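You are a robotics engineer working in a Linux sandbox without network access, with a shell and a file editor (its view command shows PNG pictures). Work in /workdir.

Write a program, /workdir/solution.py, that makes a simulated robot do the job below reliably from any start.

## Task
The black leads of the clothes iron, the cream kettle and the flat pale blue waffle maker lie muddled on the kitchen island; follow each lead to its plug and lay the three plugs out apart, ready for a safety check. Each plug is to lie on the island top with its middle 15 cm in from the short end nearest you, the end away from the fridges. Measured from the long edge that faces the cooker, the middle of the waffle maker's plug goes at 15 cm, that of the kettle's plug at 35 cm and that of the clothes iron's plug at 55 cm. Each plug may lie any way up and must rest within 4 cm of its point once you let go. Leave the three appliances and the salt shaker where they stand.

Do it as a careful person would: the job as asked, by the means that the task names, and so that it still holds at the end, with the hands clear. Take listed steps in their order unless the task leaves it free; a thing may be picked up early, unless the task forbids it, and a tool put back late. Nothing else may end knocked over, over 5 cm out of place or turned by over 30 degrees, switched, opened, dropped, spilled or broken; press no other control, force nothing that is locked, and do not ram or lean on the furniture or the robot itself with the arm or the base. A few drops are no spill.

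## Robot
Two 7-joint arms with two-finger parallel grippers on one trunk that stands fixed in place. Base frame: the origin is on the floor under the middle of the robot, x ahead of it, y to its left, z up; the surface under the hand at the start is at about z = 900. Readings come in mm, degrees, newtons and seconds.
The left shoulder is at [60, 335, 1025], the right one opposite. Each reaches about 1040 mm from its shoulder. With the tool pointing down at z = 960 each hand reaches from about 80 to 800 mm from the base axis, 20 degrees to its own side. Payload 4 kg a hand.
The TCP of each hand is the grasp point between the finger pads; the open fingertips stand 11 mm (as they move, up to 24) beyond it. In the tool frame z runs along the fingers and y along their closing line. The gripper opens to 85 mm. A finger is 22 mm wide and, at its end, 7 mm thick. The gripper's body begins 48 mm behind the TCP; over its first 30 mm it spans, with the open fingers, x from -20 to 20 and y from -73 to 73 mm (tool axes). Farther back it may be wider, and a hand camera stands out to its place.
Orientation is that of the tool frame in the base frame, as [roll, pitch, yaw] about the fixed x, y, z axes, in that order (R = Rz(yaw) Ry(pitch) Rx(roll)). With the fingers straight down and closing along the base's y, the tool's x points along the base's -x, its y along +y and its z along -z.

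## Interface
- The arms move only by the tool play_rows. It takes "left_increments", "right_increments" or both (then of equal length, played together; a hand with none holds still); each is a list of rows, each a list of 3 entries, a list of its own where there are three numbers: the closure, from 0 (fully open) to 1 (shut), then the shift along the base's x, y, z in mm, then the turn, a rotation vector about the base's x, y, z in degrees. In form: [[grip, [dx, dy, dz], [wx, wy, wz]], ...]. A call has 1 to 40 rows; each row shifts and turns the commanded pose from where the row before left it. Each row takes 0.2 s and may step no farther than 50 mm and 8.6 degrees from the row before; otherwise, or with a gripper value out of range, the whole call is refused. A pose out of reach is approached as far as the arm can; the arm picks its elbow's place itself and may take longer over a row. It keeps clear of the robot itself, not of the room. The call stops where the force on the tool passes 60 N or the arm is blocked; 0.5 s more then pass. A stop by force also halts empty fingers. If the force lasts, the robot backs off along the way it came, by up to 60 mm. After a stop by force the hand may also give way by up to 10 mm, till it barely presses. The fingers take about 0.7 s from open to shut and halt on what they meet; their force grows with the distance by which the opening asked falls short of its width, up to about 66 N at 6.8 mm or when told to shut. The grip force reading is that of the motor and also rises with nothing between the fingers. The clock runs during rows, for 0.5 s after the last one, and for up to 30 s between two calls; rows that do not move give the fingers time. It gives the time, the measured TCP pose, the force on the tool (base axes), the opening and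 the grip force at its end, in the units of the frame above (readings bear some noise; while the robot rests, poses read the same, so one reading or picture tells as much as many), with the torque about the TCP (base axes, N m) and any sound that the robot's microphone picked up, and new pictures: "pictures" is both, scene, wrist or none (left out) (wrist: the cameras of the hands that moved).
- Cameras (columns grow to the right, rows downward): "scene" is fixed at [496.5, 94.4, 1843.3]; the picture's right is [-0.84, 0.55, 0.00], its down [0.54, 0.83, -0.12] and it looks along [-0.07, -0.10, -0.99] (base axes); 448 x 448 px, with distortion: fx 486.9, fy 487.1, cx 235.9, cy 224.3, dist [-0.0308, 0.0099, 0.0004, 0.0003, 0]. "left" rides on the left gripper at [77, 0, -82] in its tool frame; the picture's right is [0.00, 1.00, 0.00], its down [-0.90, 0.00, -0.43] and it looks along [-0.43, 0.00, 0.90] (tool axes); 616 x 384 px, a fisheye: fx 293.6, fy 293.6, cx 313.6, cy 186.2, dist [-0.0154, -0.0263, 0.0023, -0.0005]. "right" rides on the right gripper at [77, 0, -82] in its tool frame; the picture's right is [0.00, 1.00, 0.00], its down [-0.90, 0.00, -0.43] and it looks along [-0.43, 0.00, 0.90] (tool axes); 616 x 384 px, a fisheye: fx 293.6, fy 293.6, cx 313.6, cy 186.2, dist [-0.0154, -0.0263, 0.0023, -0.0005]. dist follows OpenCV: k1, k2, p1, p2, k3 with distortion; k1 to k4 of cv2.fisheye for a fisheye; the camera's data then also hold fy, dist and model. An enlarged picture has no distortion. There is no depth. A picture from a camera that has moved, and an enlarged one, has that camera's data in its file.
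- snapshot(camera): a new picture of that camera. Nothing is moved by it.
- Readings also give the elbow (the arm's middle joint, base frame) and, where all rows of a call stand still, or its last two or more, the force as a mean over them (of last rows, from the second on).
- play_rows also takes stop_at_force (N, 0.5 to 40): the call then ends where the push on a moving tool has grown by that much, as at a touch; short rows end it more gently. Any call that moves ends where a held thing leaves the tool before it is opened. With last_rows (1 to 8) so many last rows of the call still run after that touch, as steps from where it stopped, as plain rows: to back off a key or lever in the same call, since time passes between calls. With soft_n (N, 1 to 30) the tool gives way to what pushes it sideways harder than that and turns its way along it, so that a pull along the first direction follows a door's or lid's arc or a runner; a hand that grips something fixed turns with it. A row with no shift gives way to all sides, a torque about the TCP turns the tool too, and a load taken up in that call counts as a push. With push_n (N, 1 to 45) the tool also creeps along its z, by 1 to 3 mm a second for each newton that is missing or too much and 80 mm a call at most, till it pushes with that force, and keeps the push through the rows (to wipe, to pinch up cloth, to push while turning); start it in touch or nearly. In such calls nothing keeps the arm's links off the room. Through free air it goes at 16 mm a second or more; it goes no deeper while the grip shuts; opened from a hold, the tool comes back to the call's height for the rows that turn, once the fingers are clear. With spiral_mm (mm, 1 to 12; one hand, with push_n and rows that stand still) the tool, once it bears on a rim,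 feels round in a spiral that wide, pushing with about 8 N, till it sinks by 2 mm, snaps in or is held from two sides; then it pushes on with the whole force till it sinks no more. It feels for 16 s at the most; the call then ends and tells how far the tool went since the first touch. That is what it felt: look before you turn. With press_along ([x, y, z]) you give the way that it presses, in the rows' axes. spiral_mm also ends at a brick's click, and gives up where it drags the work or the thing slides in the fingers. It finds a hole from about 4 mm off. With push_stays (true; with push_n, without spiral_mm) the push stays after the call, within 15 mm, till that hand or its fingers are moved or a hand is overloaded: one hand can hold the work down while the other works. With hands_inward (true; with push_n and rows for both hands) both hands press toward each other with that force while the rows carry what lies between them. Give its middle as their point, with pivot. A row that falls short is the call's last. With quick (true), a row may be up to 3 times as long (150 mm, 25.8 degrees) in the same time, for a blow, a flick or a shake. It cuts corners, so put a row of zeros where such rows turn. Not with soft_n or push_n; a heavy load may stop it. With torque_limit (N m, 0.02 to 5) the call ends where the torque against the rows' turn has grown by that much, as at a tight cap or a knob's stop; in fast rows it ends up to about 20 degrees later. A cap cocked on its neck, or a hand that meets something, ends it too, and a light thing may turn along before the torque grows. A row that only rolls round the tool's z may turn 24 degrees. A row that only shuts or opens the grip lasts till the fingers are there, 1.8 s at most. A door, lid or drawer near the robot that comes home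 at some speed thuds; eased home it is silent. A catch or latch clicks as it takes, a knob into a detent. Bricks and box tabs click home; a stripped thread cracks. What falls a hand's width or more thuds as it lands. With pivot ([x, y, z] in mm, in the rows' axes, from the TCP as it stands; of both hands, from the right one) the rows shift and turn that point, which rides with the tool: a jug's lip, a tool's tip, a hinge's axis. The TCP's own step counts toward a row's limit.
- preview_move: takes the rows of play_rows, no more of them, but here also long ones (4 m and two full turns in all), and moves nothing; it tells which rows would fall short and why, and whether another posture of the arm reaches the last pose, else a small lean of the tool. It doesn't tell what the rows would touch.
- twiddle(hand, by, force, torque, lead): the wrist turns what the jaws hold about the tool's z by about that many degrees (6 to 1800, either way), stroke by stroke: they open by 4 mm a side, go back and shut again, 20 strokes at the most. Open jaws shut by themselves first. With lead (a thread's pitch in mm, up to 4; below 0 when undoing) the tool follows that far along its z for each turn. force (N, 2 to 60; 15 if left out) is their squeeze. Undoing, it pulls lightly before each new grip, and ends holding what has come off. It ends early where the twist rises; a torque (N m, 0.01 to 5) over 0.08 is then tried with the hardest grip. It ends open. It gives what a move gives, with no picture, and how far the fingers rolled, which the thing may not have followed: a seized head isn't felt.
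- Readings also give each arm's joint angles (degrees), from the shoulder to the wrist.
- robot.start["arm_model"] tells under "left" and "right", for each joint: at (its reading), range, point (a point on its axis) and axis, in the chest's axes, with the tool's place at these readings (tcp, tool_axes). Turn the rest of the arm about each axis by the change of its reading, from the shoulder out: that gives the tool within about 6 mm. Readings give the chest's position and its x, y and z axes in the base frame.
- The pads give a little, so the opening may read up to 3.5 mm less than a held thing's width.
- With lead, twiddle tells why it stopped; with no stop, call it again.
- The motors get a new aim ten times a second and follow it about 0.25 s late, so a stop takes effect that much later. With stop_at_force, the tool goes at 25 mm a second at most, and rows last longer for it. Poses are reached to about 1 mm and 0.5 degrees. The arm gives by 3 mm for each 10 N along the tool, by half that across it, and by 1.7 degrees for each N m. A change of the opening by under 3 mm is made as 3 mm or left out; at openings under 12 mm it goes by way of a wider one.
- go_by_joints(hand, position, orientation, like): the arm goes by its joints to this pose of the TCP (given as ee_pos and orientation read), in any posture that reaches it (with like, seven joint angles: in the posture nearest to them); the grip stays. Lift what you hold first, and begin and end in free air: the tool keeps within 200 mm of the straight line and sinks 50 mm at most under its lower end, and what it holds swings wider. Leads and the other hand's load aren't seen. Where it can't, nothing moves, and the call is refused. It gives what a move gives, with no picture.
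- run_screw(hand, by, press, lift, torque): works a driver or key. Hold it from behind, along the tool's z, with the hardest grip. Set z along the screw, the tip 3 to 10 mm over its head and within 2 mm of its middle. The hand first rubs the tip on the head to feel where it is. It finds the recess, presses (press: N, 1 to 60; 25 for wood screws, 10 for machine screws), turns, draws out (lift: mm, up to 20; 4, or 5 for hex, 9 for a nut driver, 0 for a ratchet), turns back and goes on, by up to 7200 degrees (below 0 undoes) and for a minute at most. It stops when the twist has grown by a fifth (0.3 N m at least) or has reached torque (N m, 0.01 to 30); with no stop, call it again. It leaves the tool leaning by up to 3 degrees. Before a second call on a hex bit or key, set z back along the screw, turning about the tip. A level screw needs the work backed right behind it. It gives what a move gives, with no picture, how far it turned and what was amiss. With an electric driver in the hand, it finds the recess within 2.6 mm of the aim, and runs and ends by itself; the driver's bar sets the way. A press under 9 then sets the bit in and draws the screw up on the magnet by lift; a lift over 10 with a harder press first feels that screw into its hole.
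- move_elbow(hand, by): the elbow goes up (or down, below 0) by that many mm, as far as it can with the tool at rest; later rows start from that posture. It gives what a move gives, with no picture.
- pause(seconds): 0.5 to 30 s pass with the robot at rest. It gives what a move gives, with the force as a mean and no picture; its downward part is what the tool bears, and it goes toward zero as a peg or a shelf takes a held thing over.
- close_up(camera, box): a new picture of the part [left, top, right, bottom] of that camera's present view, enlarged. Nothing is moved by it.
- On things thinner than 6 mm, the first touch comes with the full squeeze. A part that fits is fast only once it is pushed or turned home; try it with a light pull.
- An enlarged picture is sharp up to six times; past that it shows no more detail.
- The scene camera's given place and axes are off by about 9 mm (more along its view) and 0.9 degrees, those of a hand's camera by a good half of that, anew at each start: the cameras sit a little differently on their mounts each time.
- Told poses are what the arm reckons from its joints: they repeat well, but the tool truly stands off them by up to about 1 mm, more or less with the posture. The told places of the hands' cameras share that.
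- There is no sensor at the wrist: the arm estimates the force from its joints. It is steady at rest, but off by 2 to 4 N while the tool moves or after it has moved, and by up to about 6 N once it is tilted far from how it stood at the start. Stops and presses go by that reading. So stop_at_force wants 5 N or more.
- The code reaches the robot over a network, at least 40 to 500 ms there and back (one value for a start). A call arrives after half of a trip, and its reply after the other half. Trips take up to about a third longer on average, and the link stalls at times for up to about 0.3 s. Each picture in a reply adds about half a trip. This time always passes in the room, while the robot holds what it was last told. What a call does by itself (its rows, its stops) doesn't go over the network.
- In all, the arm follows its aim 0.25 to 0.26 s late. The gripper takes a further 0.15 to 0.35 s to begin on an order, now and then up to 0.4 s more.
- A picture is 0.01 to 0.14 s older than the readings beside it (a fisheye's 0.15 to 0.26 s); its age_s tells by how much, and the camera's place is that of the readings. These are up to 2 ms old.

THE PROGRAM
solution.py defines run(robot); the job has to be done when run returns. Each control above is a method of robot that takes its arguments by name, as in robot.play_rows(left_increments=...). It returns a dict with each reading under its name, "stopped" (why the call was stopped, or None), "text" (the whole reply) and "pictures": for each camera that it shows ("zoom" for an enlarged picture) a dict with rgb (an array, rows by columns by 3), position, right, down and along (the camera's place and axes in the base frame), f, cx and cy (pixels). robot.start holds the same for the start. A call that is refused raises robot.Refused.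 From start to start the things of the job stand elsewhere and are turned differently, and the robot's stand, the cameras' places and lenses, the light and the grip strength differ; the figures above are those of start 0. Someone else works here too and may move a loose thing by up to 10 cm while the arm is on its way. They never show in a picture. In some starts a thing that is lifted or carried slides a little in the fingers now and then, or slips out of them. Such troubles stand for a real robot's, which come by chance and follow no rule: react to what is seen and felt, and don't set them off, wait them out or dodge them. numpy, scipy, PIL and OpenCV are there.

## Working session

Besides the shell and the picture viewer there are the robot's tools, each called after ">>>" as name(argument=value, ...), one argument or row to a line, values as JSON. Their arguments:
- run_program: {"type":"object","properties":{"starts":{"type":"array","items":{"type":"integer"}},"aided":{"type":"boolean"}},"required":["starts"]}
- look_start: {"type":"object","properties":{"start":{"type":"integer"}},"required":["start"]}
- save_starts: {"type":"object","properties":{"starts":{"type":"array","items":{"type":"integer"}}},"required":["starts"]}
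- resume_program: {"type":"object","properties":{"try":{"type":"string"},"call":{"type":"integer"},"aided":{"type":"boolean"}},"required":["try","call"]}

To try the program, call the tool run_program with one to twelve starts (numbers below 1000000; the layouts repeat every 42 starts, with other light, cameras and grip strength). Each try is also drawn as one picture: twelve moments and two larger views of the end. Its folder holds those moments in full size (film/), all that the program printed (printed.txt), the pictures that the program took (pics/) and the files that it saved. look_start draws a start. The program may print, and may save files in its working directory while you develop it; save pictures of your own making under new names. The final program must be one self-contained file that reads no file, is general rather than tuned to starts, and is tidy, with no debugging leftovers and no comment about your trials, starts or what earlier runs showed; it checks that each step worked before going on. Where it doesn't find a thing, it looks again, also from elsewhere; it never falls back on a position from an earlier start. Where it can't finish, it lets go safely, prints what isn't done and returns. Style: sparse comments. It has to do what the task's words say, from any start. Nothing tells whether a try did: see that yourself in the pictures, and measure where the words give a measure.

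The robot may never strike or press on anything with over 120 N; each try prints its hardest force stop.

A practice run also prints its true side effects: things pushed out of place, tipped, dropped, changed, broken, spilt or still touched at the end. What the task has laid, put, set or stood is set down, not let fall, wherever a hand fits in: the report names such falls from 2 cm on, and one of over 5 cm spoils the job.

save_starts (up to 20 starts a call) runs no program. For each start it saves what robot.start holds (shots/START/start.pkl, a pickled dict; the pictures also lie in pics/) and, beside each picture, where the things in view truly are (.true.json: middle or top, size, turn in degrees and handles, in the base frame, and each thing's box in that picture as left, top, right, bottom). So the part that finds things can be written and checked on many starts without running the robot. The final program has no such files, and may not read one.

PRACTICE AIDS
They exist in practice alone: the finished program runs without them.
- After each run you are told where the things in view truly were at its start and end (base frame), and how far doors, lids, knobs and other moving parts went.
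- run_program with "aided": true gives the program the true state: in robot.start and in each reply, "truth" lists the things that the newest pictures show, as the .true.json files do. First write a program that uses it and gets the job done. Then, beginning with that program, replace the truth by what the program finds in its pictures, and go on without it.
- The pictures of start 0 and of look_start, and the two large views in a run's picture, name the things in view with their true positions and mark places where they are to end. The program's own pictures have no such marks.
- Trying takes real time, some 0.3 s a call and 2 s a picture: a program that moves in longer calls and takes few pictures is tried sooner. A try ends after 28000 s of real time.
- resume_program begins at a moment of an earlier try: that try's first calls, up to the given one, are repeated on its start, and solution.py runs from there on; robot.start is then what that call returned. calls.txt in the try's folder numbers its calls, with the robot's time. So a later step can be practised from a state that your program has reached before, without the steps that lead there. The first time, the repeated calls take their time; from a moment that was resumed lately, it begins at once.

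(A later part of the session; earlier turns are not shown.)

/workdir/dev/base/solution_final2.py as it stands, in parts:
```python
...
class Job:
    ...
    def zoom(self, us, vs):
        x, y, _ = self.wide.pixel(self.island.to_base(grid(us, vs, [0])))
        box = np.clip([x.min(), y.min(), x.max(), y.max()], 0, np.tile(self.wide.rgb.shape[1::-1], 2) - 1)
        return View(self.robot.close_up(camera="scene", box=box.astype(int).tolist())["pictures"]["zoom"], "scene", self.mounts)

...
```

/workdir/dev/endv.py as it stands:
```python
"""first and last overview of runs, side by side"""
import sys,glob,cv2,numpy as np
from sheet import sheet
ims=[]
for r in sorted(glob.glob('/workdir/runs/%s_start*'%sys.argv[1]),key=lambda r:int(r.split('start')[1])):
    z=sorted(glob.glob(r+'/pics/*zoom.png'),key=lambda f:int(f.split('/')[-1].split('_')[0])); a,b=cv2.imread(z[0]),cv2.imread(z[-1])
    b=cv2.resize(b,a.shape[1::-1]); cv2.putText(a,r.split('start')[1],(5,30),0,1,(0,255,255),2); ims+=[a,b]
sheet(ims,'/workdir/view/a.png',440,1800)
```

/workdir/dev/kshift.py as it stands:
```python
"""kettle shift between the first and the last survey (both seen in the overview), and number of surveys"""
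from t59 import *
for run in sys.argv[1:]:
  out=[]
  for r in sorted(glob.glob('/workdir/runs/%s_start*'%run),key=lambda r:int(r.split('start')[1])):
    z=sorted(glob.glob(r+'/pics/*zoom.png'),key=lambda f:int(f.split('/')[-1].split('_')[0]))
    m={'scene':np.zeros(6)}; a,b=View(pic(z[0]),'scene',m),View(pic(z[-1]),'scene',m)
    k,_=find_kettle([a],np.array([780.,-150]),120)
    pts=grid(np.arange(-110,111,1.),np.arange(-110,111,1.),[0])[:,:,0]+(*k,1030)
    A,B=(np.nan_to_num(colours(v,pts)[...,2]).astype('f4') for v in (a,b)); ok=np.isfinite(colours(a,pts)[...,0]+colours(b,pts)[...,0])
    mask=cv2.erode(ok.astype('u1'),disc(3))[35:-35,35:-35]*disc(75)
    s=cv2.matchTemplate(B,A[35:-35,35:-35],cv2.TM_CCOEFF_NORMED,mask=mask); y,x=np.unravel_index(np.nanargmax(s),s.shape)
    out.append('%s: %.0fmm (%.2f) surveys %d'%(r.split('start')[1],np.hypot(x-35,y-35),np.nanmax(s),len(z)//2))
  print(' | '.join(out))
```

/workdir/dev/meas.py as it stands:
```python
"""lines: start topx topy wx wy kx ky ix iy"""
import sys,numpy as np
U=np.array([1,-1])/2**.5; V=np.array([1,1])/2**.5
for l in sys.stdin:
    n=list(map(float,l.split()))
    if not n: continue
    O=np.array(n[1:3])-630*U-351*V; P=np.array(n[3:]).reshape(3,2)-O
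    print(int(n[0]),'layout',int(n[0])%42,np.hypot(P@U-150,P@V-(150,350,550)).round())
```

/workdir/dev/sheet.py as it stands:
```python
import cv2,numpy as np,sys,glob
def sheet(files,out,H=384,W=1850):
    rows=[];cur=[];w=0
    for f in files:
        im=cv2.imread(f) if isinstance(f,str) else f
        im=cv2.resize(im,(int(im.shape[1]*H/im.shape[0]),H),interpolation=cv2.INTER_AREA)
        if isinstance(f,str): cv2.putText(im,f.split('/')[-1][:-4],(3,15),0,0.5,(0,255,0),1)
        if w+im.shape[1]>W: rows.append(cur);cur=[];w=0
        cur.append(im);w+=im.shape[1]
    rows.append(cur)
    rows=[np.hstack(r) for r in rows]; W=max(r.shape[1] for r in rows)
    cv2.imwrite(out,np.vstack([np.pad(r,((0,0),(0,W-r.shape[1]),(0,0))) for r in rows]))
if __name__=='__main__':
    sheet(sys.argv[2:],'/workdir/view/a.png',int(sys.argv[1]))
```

View /workdir/view/a.png

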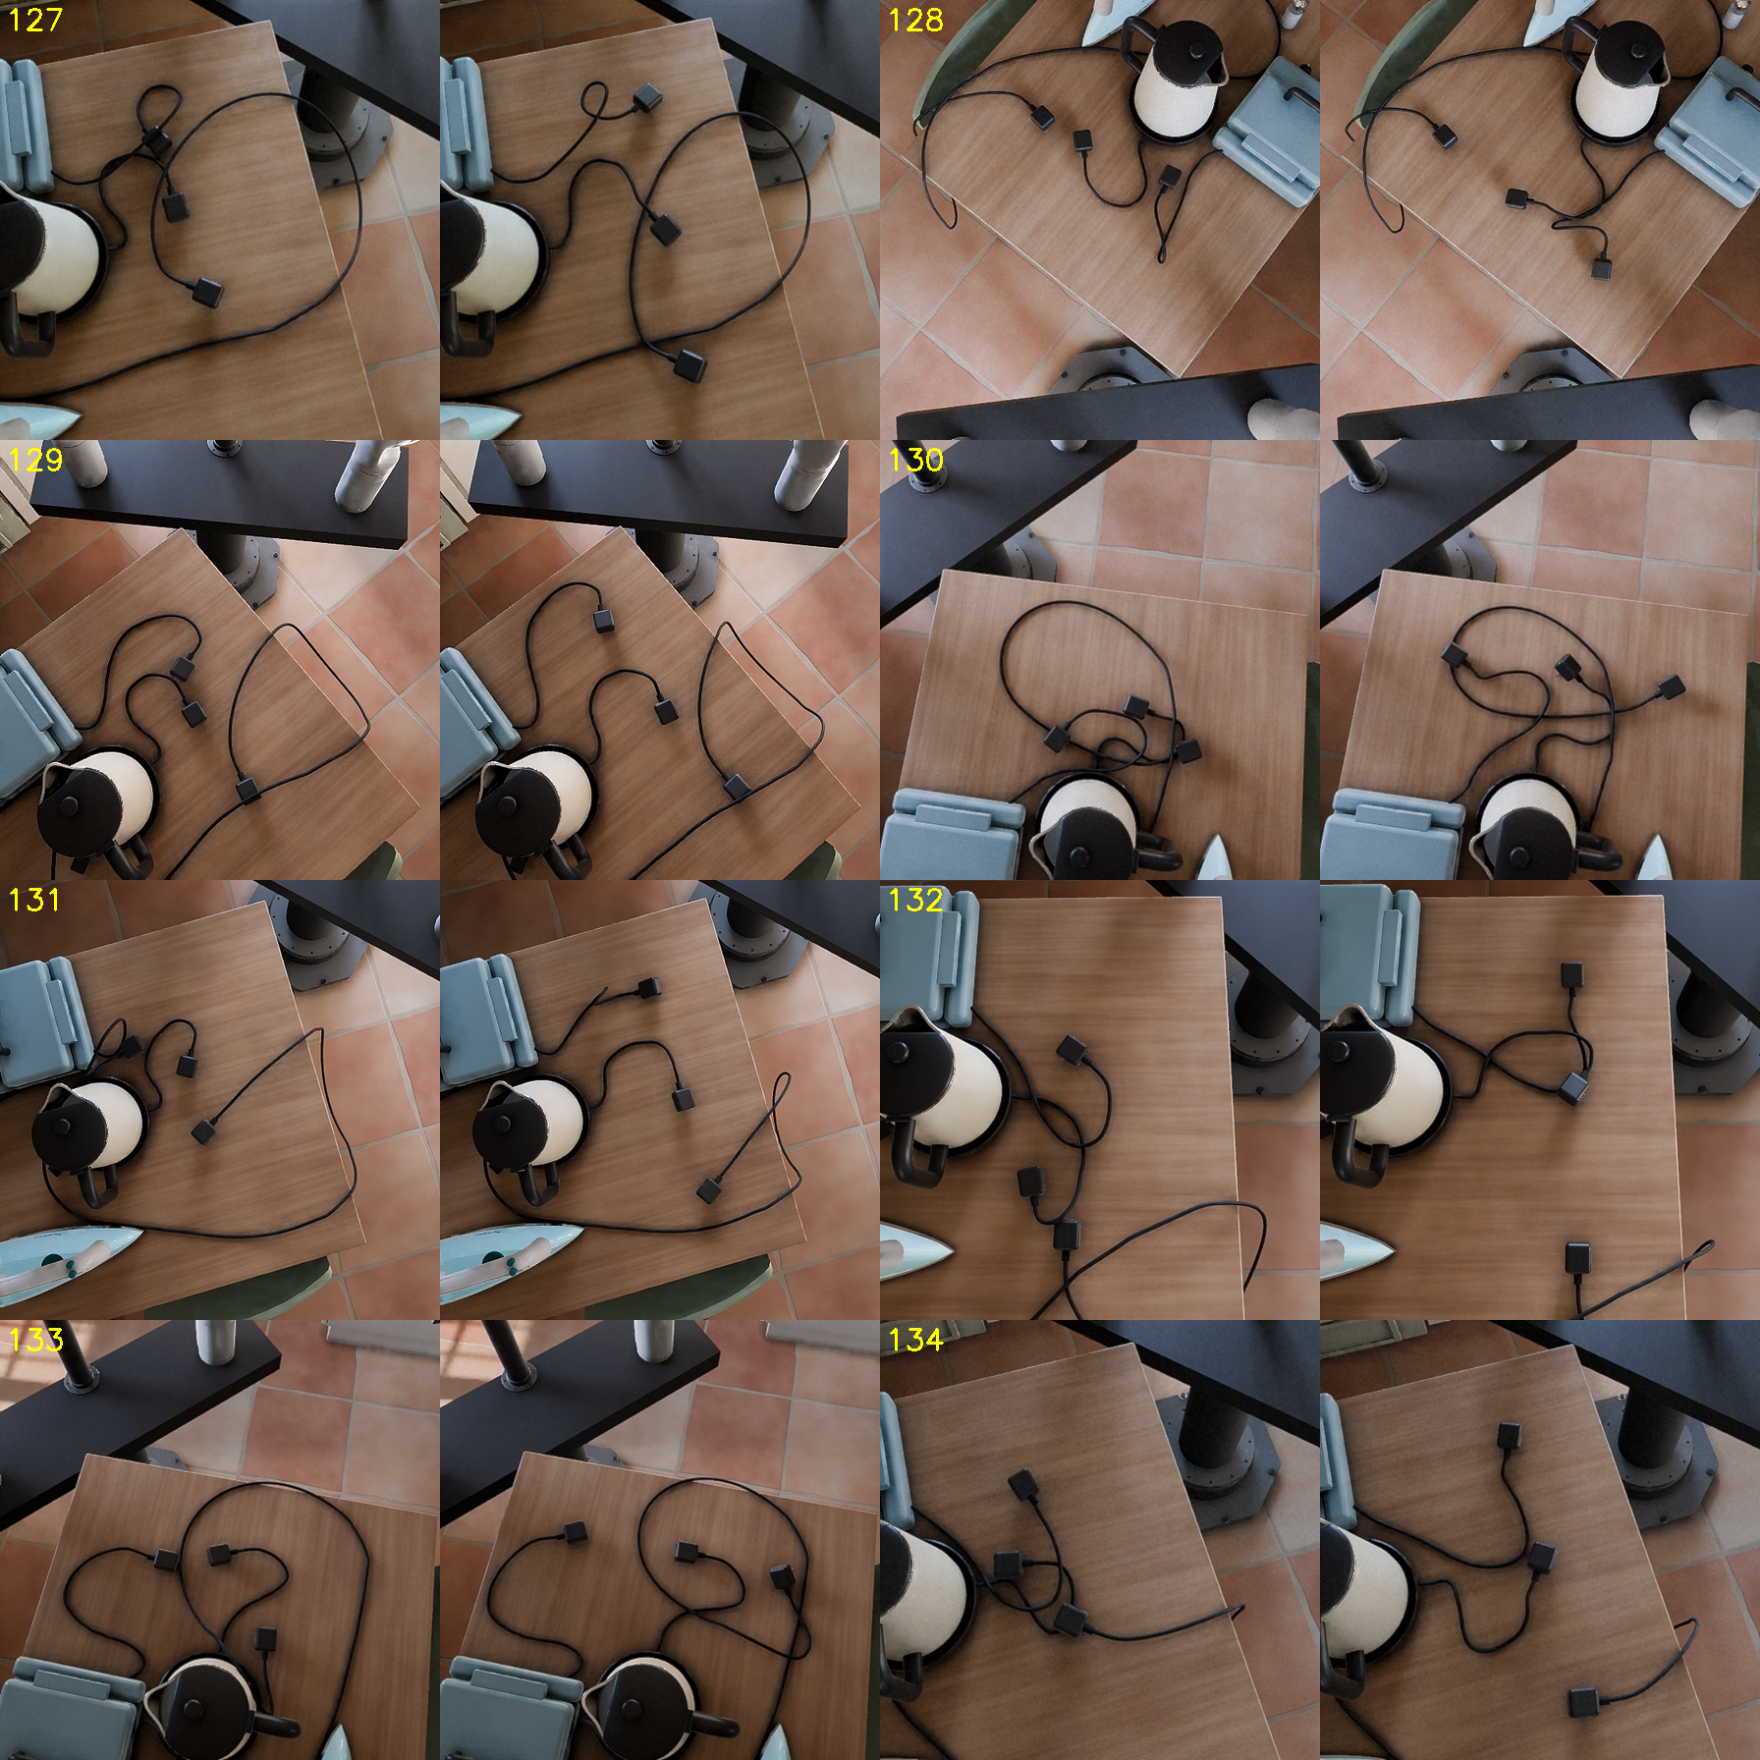

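>>> run_program(
  starts=[135,136,137,138,143,155,168,199],
)

```text
start 135: the program ran to its end; ended at 379 s after 125 calls; force stops 0; side effects: none; picture: runs/036_start135/film.png
truly, at the start (base frame, mm): waffle iron plug middle [495.0, -83.0, 921.0], turned 156.0 degrees; island top top [923.0, -293.0, 900.0], turned -45.0 degrees; kettle base plug middle [620.0, -114.0, 921.0], turned 129.0 degrees; iron plug middle [657.0, 36.0, 921.0], turned -134.0 degrees; waffle iron cord middle [599.0, -68.0, 912.0]; kettle base cord middle [671.0, -29.0, 913.0]; iron cord middle [757.0, 10.0, 883.0]; kettle lid middle [766.0, -153.0, 1115.0], turned to -0.0 degrees (shut 0.0, open 82.0)
truly, at the end (base frame, mm): waffle iron plug middle [444.0, -93.0, 921.0], turned 136.0 degrees; island top top [923.0, -293.0, 900.0], turned -45.0 degrees; kettle base plug middle [579.0, 51.0, 921.0], turned 42.0 degrees; iron plug middle [723.0, 187.0, 921.0], turned -132.0 degrees; waffle iron lid middle [664.0, -367.0, 955.0], turned to -0.0 degrees (shut 0.0, open 100.0); waffle iron middle [670.0, -373.0, 931.0], turned 45.0 degrees; waffle iron dial middle [793.0, -425.0, 931.0], turned to 0.0 degrees (shut 0.0, open 200.0)
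truly, parts that move: kettle lid turns from 0 (shut) to 82 (open) degrees: -0 at the start, -0 to -0 on the way, -0 at the end; waffle iron lid turns from 0 (shut) to 100 (open) degrees: -0 at the start, -0 to -0 on the way, -0 at the end; waffle iron dial turns from 0 (shut) to 200 (open) degrees: 0 at the start, 0 to 0 on the way, 0 at the end; kettle switch turns from 0 (shut) to 14 (open) degrees: 0 at the start, 0 to 0 on the way, 0 at the end; right stool seat slides from 0 (shut) to 140 (open) mm: 135 at the start, 135 to 135 on the way, 135 at the end; iron heat dial turns from 0 (shut) to 270 (open) degrees: 0 at the start, 0 to 0 on the way, 0 at the end
The three plugs lie at their points.

start 136: the program ran to its end; ended at 386 s after 154 calls; force stops 0; side effects: none; picture: runs/036_start136/film.png
truly, at the start (base frame, mm): waffle iron plug middle [546.0, -198.0, 921.0], turned -46.0 degrees; island top top [887.0, -329.0, 900.0], turned -45.0 degrees; kettle base plug middle [684.0, -58.0, 921.0], turned 35.0 degrees; iron plug middle [645.0, 39.0, 921.0], turned -75.0 degrees; waffle iron cord middle [509.0, -199.0, 911.0]; kettle lid middle [730.0, -188.0, 1115.0], turned to -0.0 degrees (shut 0.0, open 82.0); kettle base cord middle [681.0, -91.0, 953.0]; iron cord middle [697.0, -29.0, 872.0]; waffle iron lid middle [628.0, -402.0, 955.0], turned to -0.0 degrees (shut 0.0, open 100.0); kettle middle [751.0, -169.0, 1014.0], turned 45.0 degrees
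truly, at the end (base frame, mm): waffle iron plug middle [421.0, -129.0, 921.0], turned 59.0 degrees; island top top [887.0, -329.0, 900.0], turned -45.0 degrees; kettle base plug middle [549.0, 13.0, 921.0], turned 42.0 degrees; iron plug middle [689.0, 151.0, 921.0], turned -75.0 degrees; waffle iron lid middle [628.0, -402.0, 955.0], turned to -0.0 degrees (shut 0.0, open 100.0); waffle iron middle [635.0, -408.0, 931.0], turned 45.0 degrees; waffle iron dial middle [758.0, -461.0, 931.0], turned to 0.0 degrees (shut 0.0, open 200.0); waffle iron cord middle [506.0, -206.0, 913.0]
truly, parts that move: kettle lid turns from 0 (shut) to 82 (open) degrees: -0 at the start, -0 to -0 on the way, -0 at the end; waffle iron lid turns from 0 (shut) to 100 (open) degrees: -0 at the start, -0 to -0 on the way, -0 at the end; waffle iron dial turns from 0 (shut) to 200 (open) degrees: 0 at the start, 0 to 0 on the way, 0 at the end; kettle switch turns from 0 (shut) to 14 (open) degrees: 0 at the start, 0 to 0 on the way, 0 at the end; iron heat dial turns from 0 (shut) to 270 (open) degrees: 0 at the start, 0 to 0 on the way, 0 at the end; right stool seat slides from 0 (shut) to 140 (open) mm: 135 at the start, 135 to 135 on the way, 135 at the end
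The three plugs lie at their points.

start 137: the program ran to its end; ended at 440 s after 141 calls; force stops 0; side effects: none; picture: runs/036_start137/film.png
truly, at the start (base frame, mm): waffle iron plug middle [651.0, -13.0, 921.0], turned 36.0 degrees; island top top [958.0, -258.0, 900.0], turned -45.0 degrees; kettle base plug middle [719.0, 88.0, 921.0], turned 61.0 degrees; iron plug middle [810.0, 121.0, 921.0], turned -3.0 degrees; waffle iron cord middle [637.0, -134.0, 980.0]; kettle base cord middle [700.0, -9.0, 929.0]; waffle iron lid middle [699.0, -331.0, 955.0], turned to -0.0 degrees (shut 0.0, open 100.0); kettle lid middle [801.0, -117.0, 1115.0], turned to -0.0 degrees (shut 0.0, open 82.0); waffle iron middle [705.0, -338.0, 931.0], turned 45.0 degrees; kettle middle [821.0, -98.0, 1014.0], turned 45.0 degrees; kettle base middle [799.0, -120.0, 911.0], turned 45.0 degrees; iron cord middle [802.0, -35.0, 919.0]
truly, at the end (base frame, mm): waffle iron plug middle [485.0, -38.0, 919.0], turned 105.0 degrees; kettle base plug middle [630.0, 103.0, 919.0], turned 125.0 degrees; iron plug middle [753.0, 198.0, 921.0], turned 7.0 degrees; waffle iron lid middle [699.0, -331.0, 955.0], turned to -0.0 degrees (shut 0.0, open 100.0); waffle iron middle [705.0, -338.0, 931.0], turned 45.0 degrees
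truly, parts that move: waffle iron lid turns from 0 (shut) to 100 (open) degrees: -0 at the start, -0 to -0 on the way, -0 at the end; kettle lid turns from 0 (shut) to 82 (open) degrees: -0 at the start, -0 to -0 on the way, -0 at the end; kettle switch turns from 0 (shut) to 14 (open) degrees: 0 at the start, 0 to 0 on the way, 0 at the end; iron heat dial turns from 0 (shut) to 270 (open) degrees: 0 at the start, 0 to 0 on the way, 0 at the end; right stool seat slides from 0 (shut) to 140 (open) mm: 135 at the start, 135 to 135 on the way, 135 at the end
The three plugs lie at their points.

start 138: the program ran to its end; ended at 371 s after 136 calls; force stops 0; side effects: none; picture: runs/036_start138/film.png
truly, at the start (base frame, mm): waffle iron plug middle [542.0, -196.0, 921.0], turned 120.0 degrees; island top top [887.0, -329.0, 900.0], turned -45.0 degrees; kettle base plug middle [521.0, -122.0, 921.0], turned -19.0 degrees; iron plug middle [648.0, -2.0, 921.0], turned -175.0 degrees; kettle base cord middle [568.0, -124.0, 923.0]; waffle iron cord middle [634.0, -139.0, 922.0]; kettle lid middle [730.0, -188.0, 1115.0], turned to -0.0 degrees (shut 0.0, open 82.0); waffle iron lid middle [628.0, -402.0, 955.0], turned to -0.0 degrees (shut 0.0, open 100.0); kettle middle [751.0, -169.0, 1014.0], turned 45.0 degrees; kettle base middle [728.0, -191.0, 911.0], turned 45.0 degrees; waffle iron middle [635.0, -408.0, 931.0], turned 45.0 degrees
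truly, at the end (base frame, mm): waffle iron plug middle [409.0, -126.0, 921.0], turned 105.0 degrees; island top top [887.0, -329.0, 900.0], turned -45.0 degrees; kettle base plug middle [547.0, 16.0, 919.0], turned -52.0 degrees; iron plug middle [684.0, 154.0, 921.0], turned -172.0 degrees; waffle iron lid middle [628.0, -402.0, 955.0], turned to -0.0 degrees (shut 0.0, open 100.0); waffle iron middle [635.0, -408.0, 931.0], turned 45.0 degrees; waffle iron dial middle [758.0, -461.0, 931.0], turned to 0.0 degrees (shut 0.0, open 200.0)
truly, parts that move: kettle lid turns from 0 (shut) to 82 (open) degrees: -0 at the start, -0 to -0 on the way, -0 at the end; waffle iron lid turns from 0 (shut) to 100 (open) degrees: -0 at the start, -0 to -0 on the way, -0 at the end; waffle iron dial turns from 0 (shut) to 200 (open) degrees: 0 at the start, 0 to 0 on the way, 0 at the end; kettle switch turns from 0 (shut) to 14 (open) degrees: 0 at the start, 0 to 0 on the way, 0 at the end; iron heat dial turns from 0 (shut) to 270 (open) degrees: 0 at the start, 0 to 0 on the way, 0 at the end; right stool seat slides from 0 (shut) to 140 (open) mm: 135 at the start, 135 to 135 on the way, 135 at the end
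The three plugs lie at their points.

start 143: the program ran to its end; ended at 908 s after 301 calls; force stops 0; side effects: none; picture: runs/036_start143/film.png
truly, at the start (base frame, mm): waffle iron plug middle [476.0, -60.0, 921.0], turned -23.0 degrees; island top top [887.0, -329.0, 900.0], turned -45.0 degrees; kettle base plug middle [658.0, -77.0, 921.0], turned 173.0 degrees; iron plug middle [706.0, 96.0, 921.0], turned -105.0 degrees; waffle iron cord middle [479.0, -223.0, 912.0]; kettle base cord middle [639.0, -62.0, 951.0]; kettle lid middle [730.0, -188.0, 1115.0], turned to -0.0 degrees (shut 0.0, open 82.0); waffle iron lid middle [628.0, -402.0, 955.0], turned to -0.0 degrees (shut 0.0, open 100.0)
truly, at the end (base frame, mm): waffle iron plug middle [403.0, -128.0, 921.0], turned -3.0 degrees; island top top [887.0, -329.0, 900.0], turned -45.0 degrees; kettle base plug middle [551.0, 16.0, 919.0], turned -46.0 degrees; iron plug middle [688.0, 151.0, 921.0], turned -105.0 degrees; waffle iron lid middle [628.0, -402.0, 955.0], turned to -0.0 degrees (shut 0.0, open 100.0); waffle iron middle [635.0, -408.0, 931.0], turned 45.0 degrees; waffle iron cord middle [474.0, -272.0, 912.0]; waffle iron dial middle [758.0, -461.0, 931.0], turned to 0.0 degrees (shut 0.0, open 200.0)
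truly, parts that move: kettle lid turns from 0 (shut) to 82 (open) degrees: -0 at the start, -0 to -0 on the way, -0 at the end; waffle iron lid turns from 0 (shut) to 100 (open) degrees: -0 at the start, -0 to -0 on the way, -0 at the end; waffle iron dial turns from 0 (shut) to 200 (open) degrees: 0 at the start, 0 to 0 on the way, 0 at the end; kettle switch turns from 0 (shut) to 14 (open) degrees: 0 at the start, 0 to 0 on the way, 0 at the end; iron heat dial turns from 0 (shut) to 270 (open) degrees: 0 at the start, 0 to 0 on the way, 0 at the end; right stool seat slides from 0 (shut) to 140 (open) mm: 135 at the start, 135 to 135 on the way, 135 at the end
The three plugs lie at their points.

start 155: the program ran to its end; ended at 2094 s after 901 calls; force stops 0; side effects: none; picture: runs/036_start155/film.png
truly, at the start (base frame, mm): waffle iron plug middle [710.0, -86.0, 921.0], turned -172.0 degrees; island top top [993.0, -293.0, 900.0], turned -45.0 degrees; kettle base plug middle [719.0, -7.0, 921.0], turned -52.0 degrees; iron plug middle [859.0, 53.0, 921.0], turned -74.0 degrees; waffle iron cord middle [638.0, -134.0, 912.0]; kettle base cord middle [682.0, -84.0, 929.0]; waffle iron lid middle [734.0, -367.0, 955.0], turned to -0.0 degrees (shut 0.0, open 100.0); kettle lid middle [836.0, -153.0, 1115.0], turned to -0.0 degrees (shut 0.0, open 82.0); waffle iron middle [741.0, -373.0, 931.0], turned 45.0 degrees; kettle middle [857.0, -133.0, 1014.0], turned 45.0 degrees
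truly, at the end (base frame, mm): waffle iron plug middle [533.0, -69.0, 918.0], turned 20.0 degrees; island top top [993.0, -293.0, 900.0], turned -45.0 degrees; kettle base plug middle [659.0, 45.0, 919.0], turned -66.0 degrees; iron plug middle [796.0, 187.0, 921.0], turned -71.0 degrees; waffle iron lid middle [734.0, -367.0, 955.0], turned to -0.0 degrees (shut 0.0, open 100.0); waffle iron middle [741.0, -373.0, 931.0], turned 45.0 degrees
truly, parts that move: waffle iron lid turns from 0 (shut) to 100 (open) degrees: -0 at the start, -0 to -0 on the way, -0 at the end; kettle lid turns from 0 (shut) to 82 (open) degrees: -0 at the start, -0 to -0 on the way, -0 at the end; waffle iron dial turns from 0 (shut) to 200 (open) degrees: 0 at the start, 0 to 0 on the way, 0 at the end; kettle switch turns from 0 (shut) to 14 (open) degrees: 0 at the start, 0 to 0 on the way, 0 at the end; iron heat dial turns from 0 (shut) to 270 (open) degrees: 0 at the start, 0 to 0 on the way, 0 at the end; right stool seat slides from 0 (shut) to 140 (open) mm: 135 at the start, 135 to 135 on the way, 135 at the end
The three plugs lie at their points.

start 168: the program ran to its end; ended at 748 s after 252 calls; force stops 0; side effects: none; picture: runs/036_start168/film.png
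truly, at the start (base frame, mm): waffle iron plug middle [486.0, -146.0, 922.0], turned 128.0 degrees; island top top [887.0, -329.0, 900.0], turned -45.0 degrees; kettle base plug middle [548.0, -110.0, 921.0], turned -122.0 degrees; iron plug middle [723.0, -23.0, 921.0], turned -48.0 degrees; kettle base cord middle [561.0, -56.0, 916.0]; waffle iron cord middle [599.0, -116.0, 928.0]; iron cord middle [695.0, -82.0, 917.0]; kettle lid middle [730.0, -188.0, 1115.0], turned to -0.0 degrees (shut 0.0, open 82.0)
truly, at the end (base frame, mm): waffle iron plug middle [434.0, -120.0, 921.0], turned 109.0 degrees; island top top [887.0, -329.0, 900.0], turned -45.0 degrees; kettle base plug middle [544.0, 25.0, 921.0], turned -3.0 degrees; iron plug middle [706.0, 161.0, 921.0], turned -46.0 degrees; waffle iron lid middle [628.0, -402.0, 955.0], turned to -0.0 degrees (shut 0.0, open 100.0); waffle iron middle [635.0, -408.0, 931.0], turned 45.0 degrees; waffle iron dial middle [758.0, -461.0, 931.0], turned to 0.0 degrees (shut 0.0, open 200.0)
truly, parts that move: kettle lid turns from 0 (shut) to 82 (open) degrees: -0 at the start, -0 to -0 on the way, -0 at the end; waffle iron lid turns from 0 (shut) to 100 (open) degrees: -0 at the start, -0 to -0 on the way, -0 at the end; waffle iron dial turns from 0 (shut) to 200 (open) degrees: 0 at the start, 0 to 0 on the way, 0 at the end; kettle switch turns from 0 (shut) to 14 (open) degrees: 0 at the start, 0 to 0 on the way, 0 at the end; right stool seat slides from 0 (shut) to 140 (open) mm: 135 at the start, 135 to 135 on the way, 135 at the end; iron heat dial turns from 0 (shut) to 270 (open) degrees: 0 at the start, 0 to 0 on the way, 0 at the end
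The three plugs lie at their points.

start 199: the program ran to its end; ended at 713 s after 306 calls; force stops 0; side effects: none; picture: runs/036_start199/film.png
truly, at the start (base frame, mm): waffle iron plug middle [567.0, -49.0, 921.0], turned 143.0 degrees; island top top [887.0, -329.0, 900.0], turned -45.0 degrees; kettle base plug middle [643.0, -69.0, 921.0], turned 71.0 degrees; iron plug middle [688.0, 30.0, 921.0], turned -157.0 degrees; waffle iron cord middle [577.0, -129.0, 922.0]; kettle lid middle [730.0, -188.0, 1115.0], turned to -0.0 degrees (shut 0.0, open 82.0); waffle iron lid middle [628.0, -402.0, 955.0], turned to -0.0 degrees (shut 0.0, open 100.0); kettle base cord middle [665.0, -72.0, 948.0]; kettle middle [751.0, -169.0, 1014.0], turned 45.0 degrees; waffle iron middle [635.0, -408.0, 931.0], turned 45.0 degrees; kettle base middle [728.0, -191.0, 911.0], turned 45.0 degrees
truly, at the end (base frame, mm): waffle iron plug middle [415.0, -135.0, 919.0], turned 148.0 degrees; island top top [887.0, -329.0, 900.0], turned -45.0 degrees; kettle base plug middle [545.0, 7.0, 916.0], turned -94.0 degrees; iron plug middle [691.0, 152.0, 921.0], turned -155.0 degrees; waffle iron lid middle [628.0, -402.0, 955.0], turned to -0.0 degrees (shut 0.0, open 100.0); waffle iron middle [635.0, -408.0, 931.0], turned 45.0 degrees; waffle iron dial middle [758.0, -461.0, 931.0], turned to 0.0 degrees (shut 0.0, open 200.0); waffle iron cord middle [502.0, -202.0, 911.0]
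truly, parts that move: kettle lid turns from 0 (shut) to 82 (open) degrees: -0 at the start, -0 to -0 on the way, -0 at the end; waffle iron lid turns from 0 (shut) to 100 (open) degrees: -0 at the start, -0 to -0 on the way, -0 at the end; waffle iron dial turns from 0 (shut) to 200 (open) degrees: 0 at the start, 0 to 0 on the way, 0 at the end; kettle switch turns from 0 (shut) to 14 (open) degrees: 0 at the start, 0 to 0 on the way, 0 at the end; right stool seat slides from 0 (shut) to 140 (open) mm: 135 at the start, 135 to 135 on the way, 135 at the end; iron heat dial turns from 0 (shut) to 270 (open) degrees: 0 at the start, 0 to 0 on the way, 0 at the end
The three plugs lie at their points.
```

```bash
cd /workdir/dev; export OMP_NUM_THREADS=1 OPENBLAS_NUM_THREADS=1
python meas.py <<'EOF'
135 923 -293 444 -93 579 51 723 187
136 887 -329 421 -129 549 13 689 151
137 958 -258 485 -38 630 103 753 198
138 887 -329 409 -126 547 16 684 154
143 887 -329 403 -128 551 16 688 151
155 993 -293 533 -69 659 45 796 187
168 887 -329 434 -120 544 25 706 161
199 887 -329 415 -135 545 7 691 152
EOF
python kshift.py 036; python endv.py 036
```

```text
135 layout 9 [4. 7. 1.]
136 layout 10 [16.  4.  1.]
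137 layout 11 [24. 25. 25.]
138 layout 12 [7. 6. 5.]
143 layout 17 [4. 8. 0.]
155 layout 29 [34.  6.  2.]
168 layout 0 [31. 16. 20.]
199 layout 31 [10.  3.  3.]
135: 0mm (1.00) surveys 4 | 136: 0mm (1.00) surveys 4 | 137: 0mm (1.00) surveys 4 | 138: 0mm (1.00) surveys 4 | 143: 0mm (1.00) surveys 8 | 155: 27mm (0.97) surveys 21 | 168: 0mm (1.00) surveys 7 | 199: 16mm (0.99) surveys 7
```

View /workdir/view/a.png

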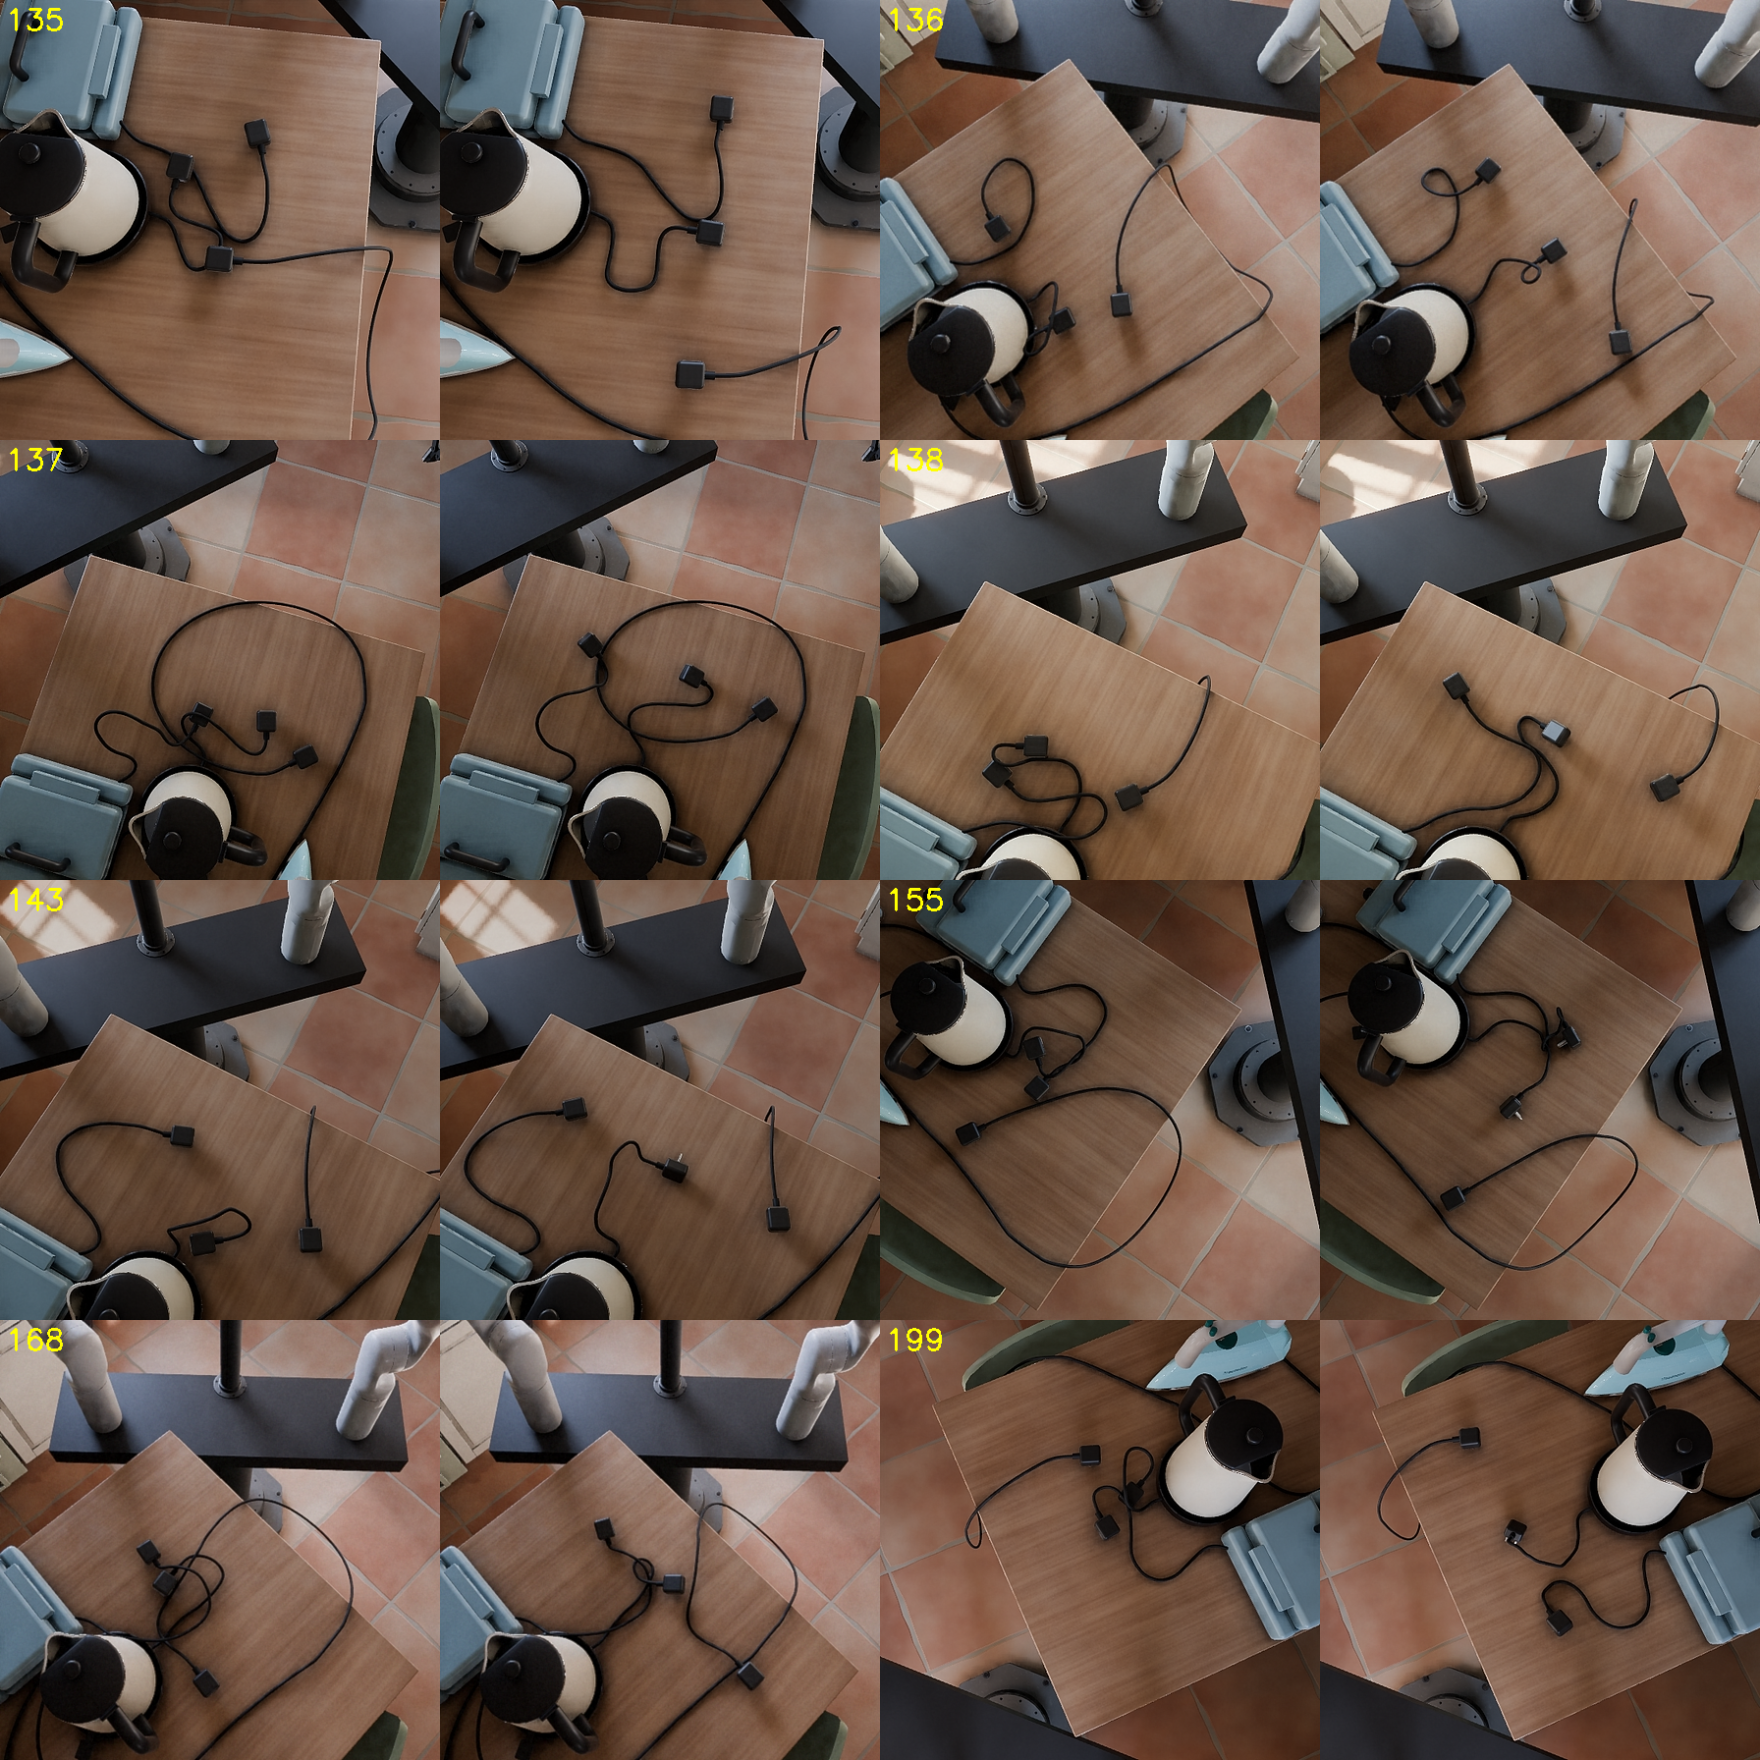

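```bash
cd /workdir/dev; export OMP_NUM_THREADS=1 OPENBLAS_NUM_THREADS=1; python t64.py 036_start155; python t64.py 036_start199; cp ../view/a.png ../view/b.png
python - <<'EOF'
import glob,cv2,numpy as np
num=lambda f:int(f.split('/')[-1].split('_')[0])
fs=sorted(glob.glob('/workdir/runs/036_start155/pics/*zoom.png'),key=num)[::2]
ims=[]
for i,f in enumerate(fs):
    im=cv2.imread(f)[20:300,60:340]; im=cv2.resize(cv2.convertScaleAbs(im,alpha=1.7),(320,320),interpolation=cv2.INTER_CUBIC); cv2.putText(im,'%d:%d'%(i,num(f)),(170,25),0,.8,(0,255,255),2); ims.append(im)
ims+= [ims[0]*0]*(-len(ims)%6)
cv2.imwrite('/workdir/view/a.png',np.vstack([np.hstack(ims[i:i+6]) for i in range(0,len(ims),6)]))
EOF
```

```text
279 5.8 | 471 13.0 | 567 19.2 | 617 22.3 | 618 24.6 | 
zooms [17, 73, 114, 154, 195, 231, 266, 312, 372, 407, 460, 501, 513, 554, 597, 649, 698, 766, 821, 880, 915, 918]
163 14.6 | 
zooms [18, 58, 95, 136, 194, 245, 319, 323]
```

View /workdir/view/a.png

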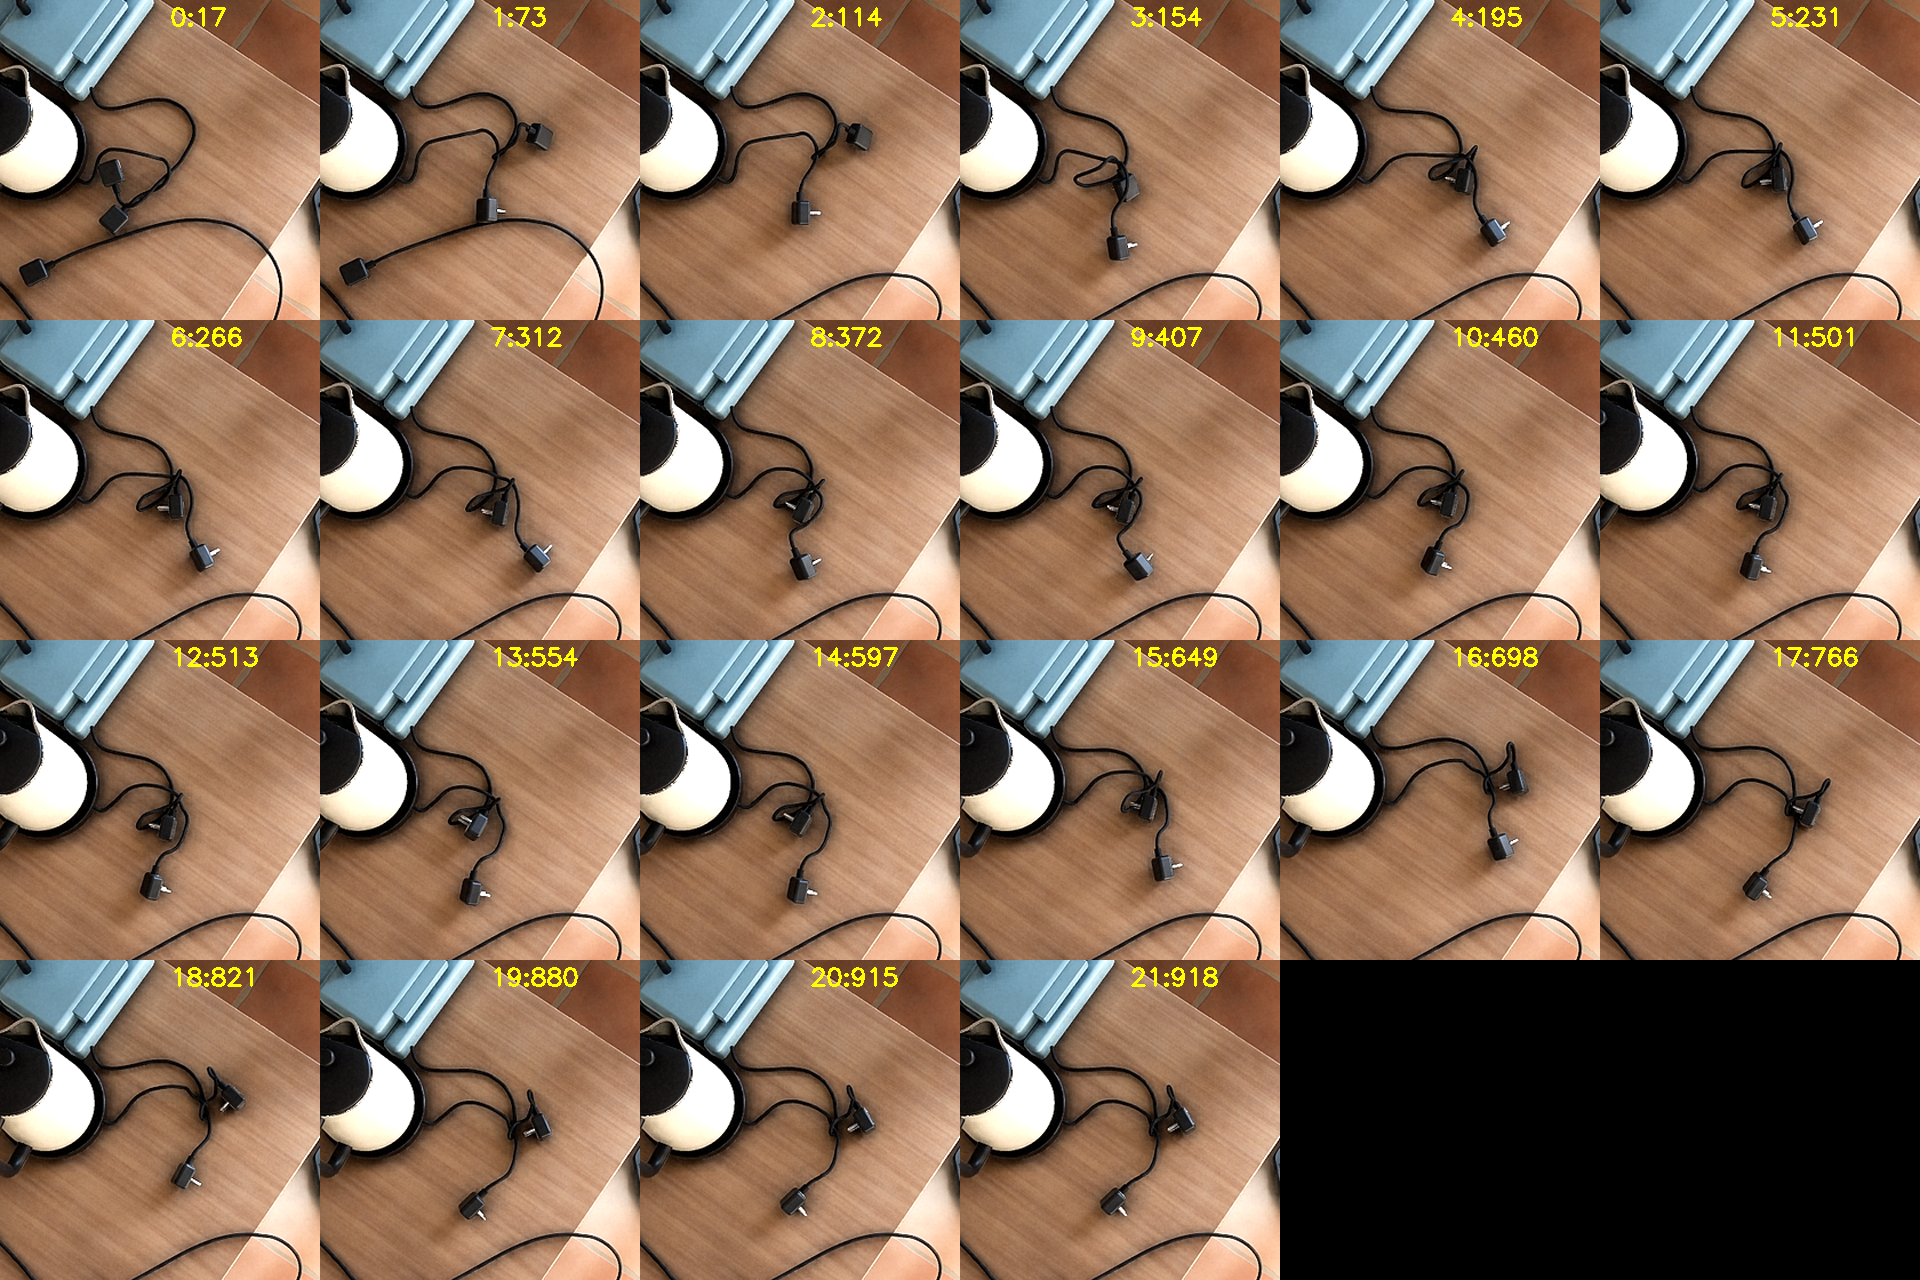

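View /workdir/view/b.png

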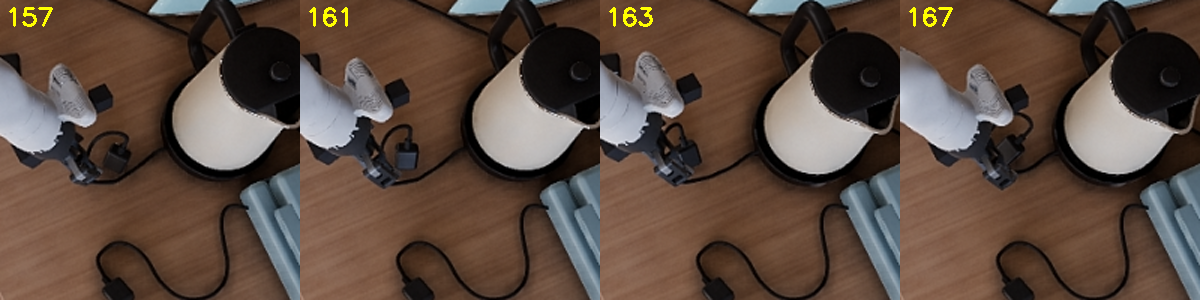

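```bash
cd /workdir; grep -c snapshot runs/036_start155/calls.txt; md5sum solution.py runs/034_start120/solution.py runs/035_start127/solution.py runs/036_start199/solution.py; grep -nE "dbg|DBG|open\(|pickle|truth|log\(" solution.py; awk 'length>130' solution.py | wc -l; head -14 solution.py; tail -14 solution.py; python -m pyflakes solution.py 2>&1 | head
```

```text
19
6840337e0e1810ebb2c56d8b5610c6b9  solution.py
6840337e0e1810ebb2c56d8b5610c6b9  runs/034_start120/solution.py
6840337e0e1810ebb2c56d8b5610c6b9  runs/035_start127/solution.py
6840337e0e1810ebb2c56d8b5610c6b9  runs/036_start199/solution.py
101:        r, g, b = cv2.split(np.log((soft + 3) / (usual + 3)))
105:        pale, glare = (b - r > 0.22) & (g > -0.25), b - r > min(np.log(usual[0] / usual[2]), 0.53)
108:        r, g, b = cv2.split(np.log(blur(rgb, 0.6) / around + 0.08))
109:        red, green, blue = cv2.split(np.log(soft / usual + 0.08))
332:            colour = np.log(colours(view, frame.to_base(points)) + 20)
0
"""Follow three muddled leads to their plugs and lay the plugs out on the kitchen island."""
import collections
import copy
import itertools

import cv2
import numpy as np
from scipy import ndimage, optimize, spatial
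from scipy.spatial.transform import Rotation

TOP = 900.0
LEAD_RADIUS = 3.5
KETTLE_HEIGHT = 245.0
FINGER = np.array([(85, 42), (150, 36), (200, 125), (280, 125), (280, 220), (140, 220), (85, 120)])
            self.shift_one({kind for kind in pending if self.scene.plugs[kind]})
        if self.astray(35):
            raise GiveUp("too many tries")


def run(robot):
    job = Job(robot)
    try:
        job.work()
        print("The three plugs lie at their points.")
    except (GiveUp, robot.Refused) as reason:
        print("Stopped: %s." % reason)
        for kind in sorted(job.astray(35)):
            print("Not done: the plug of the %s is not seen at its point." % NAMES[kind])
python3.13: No module named pyflakes
```

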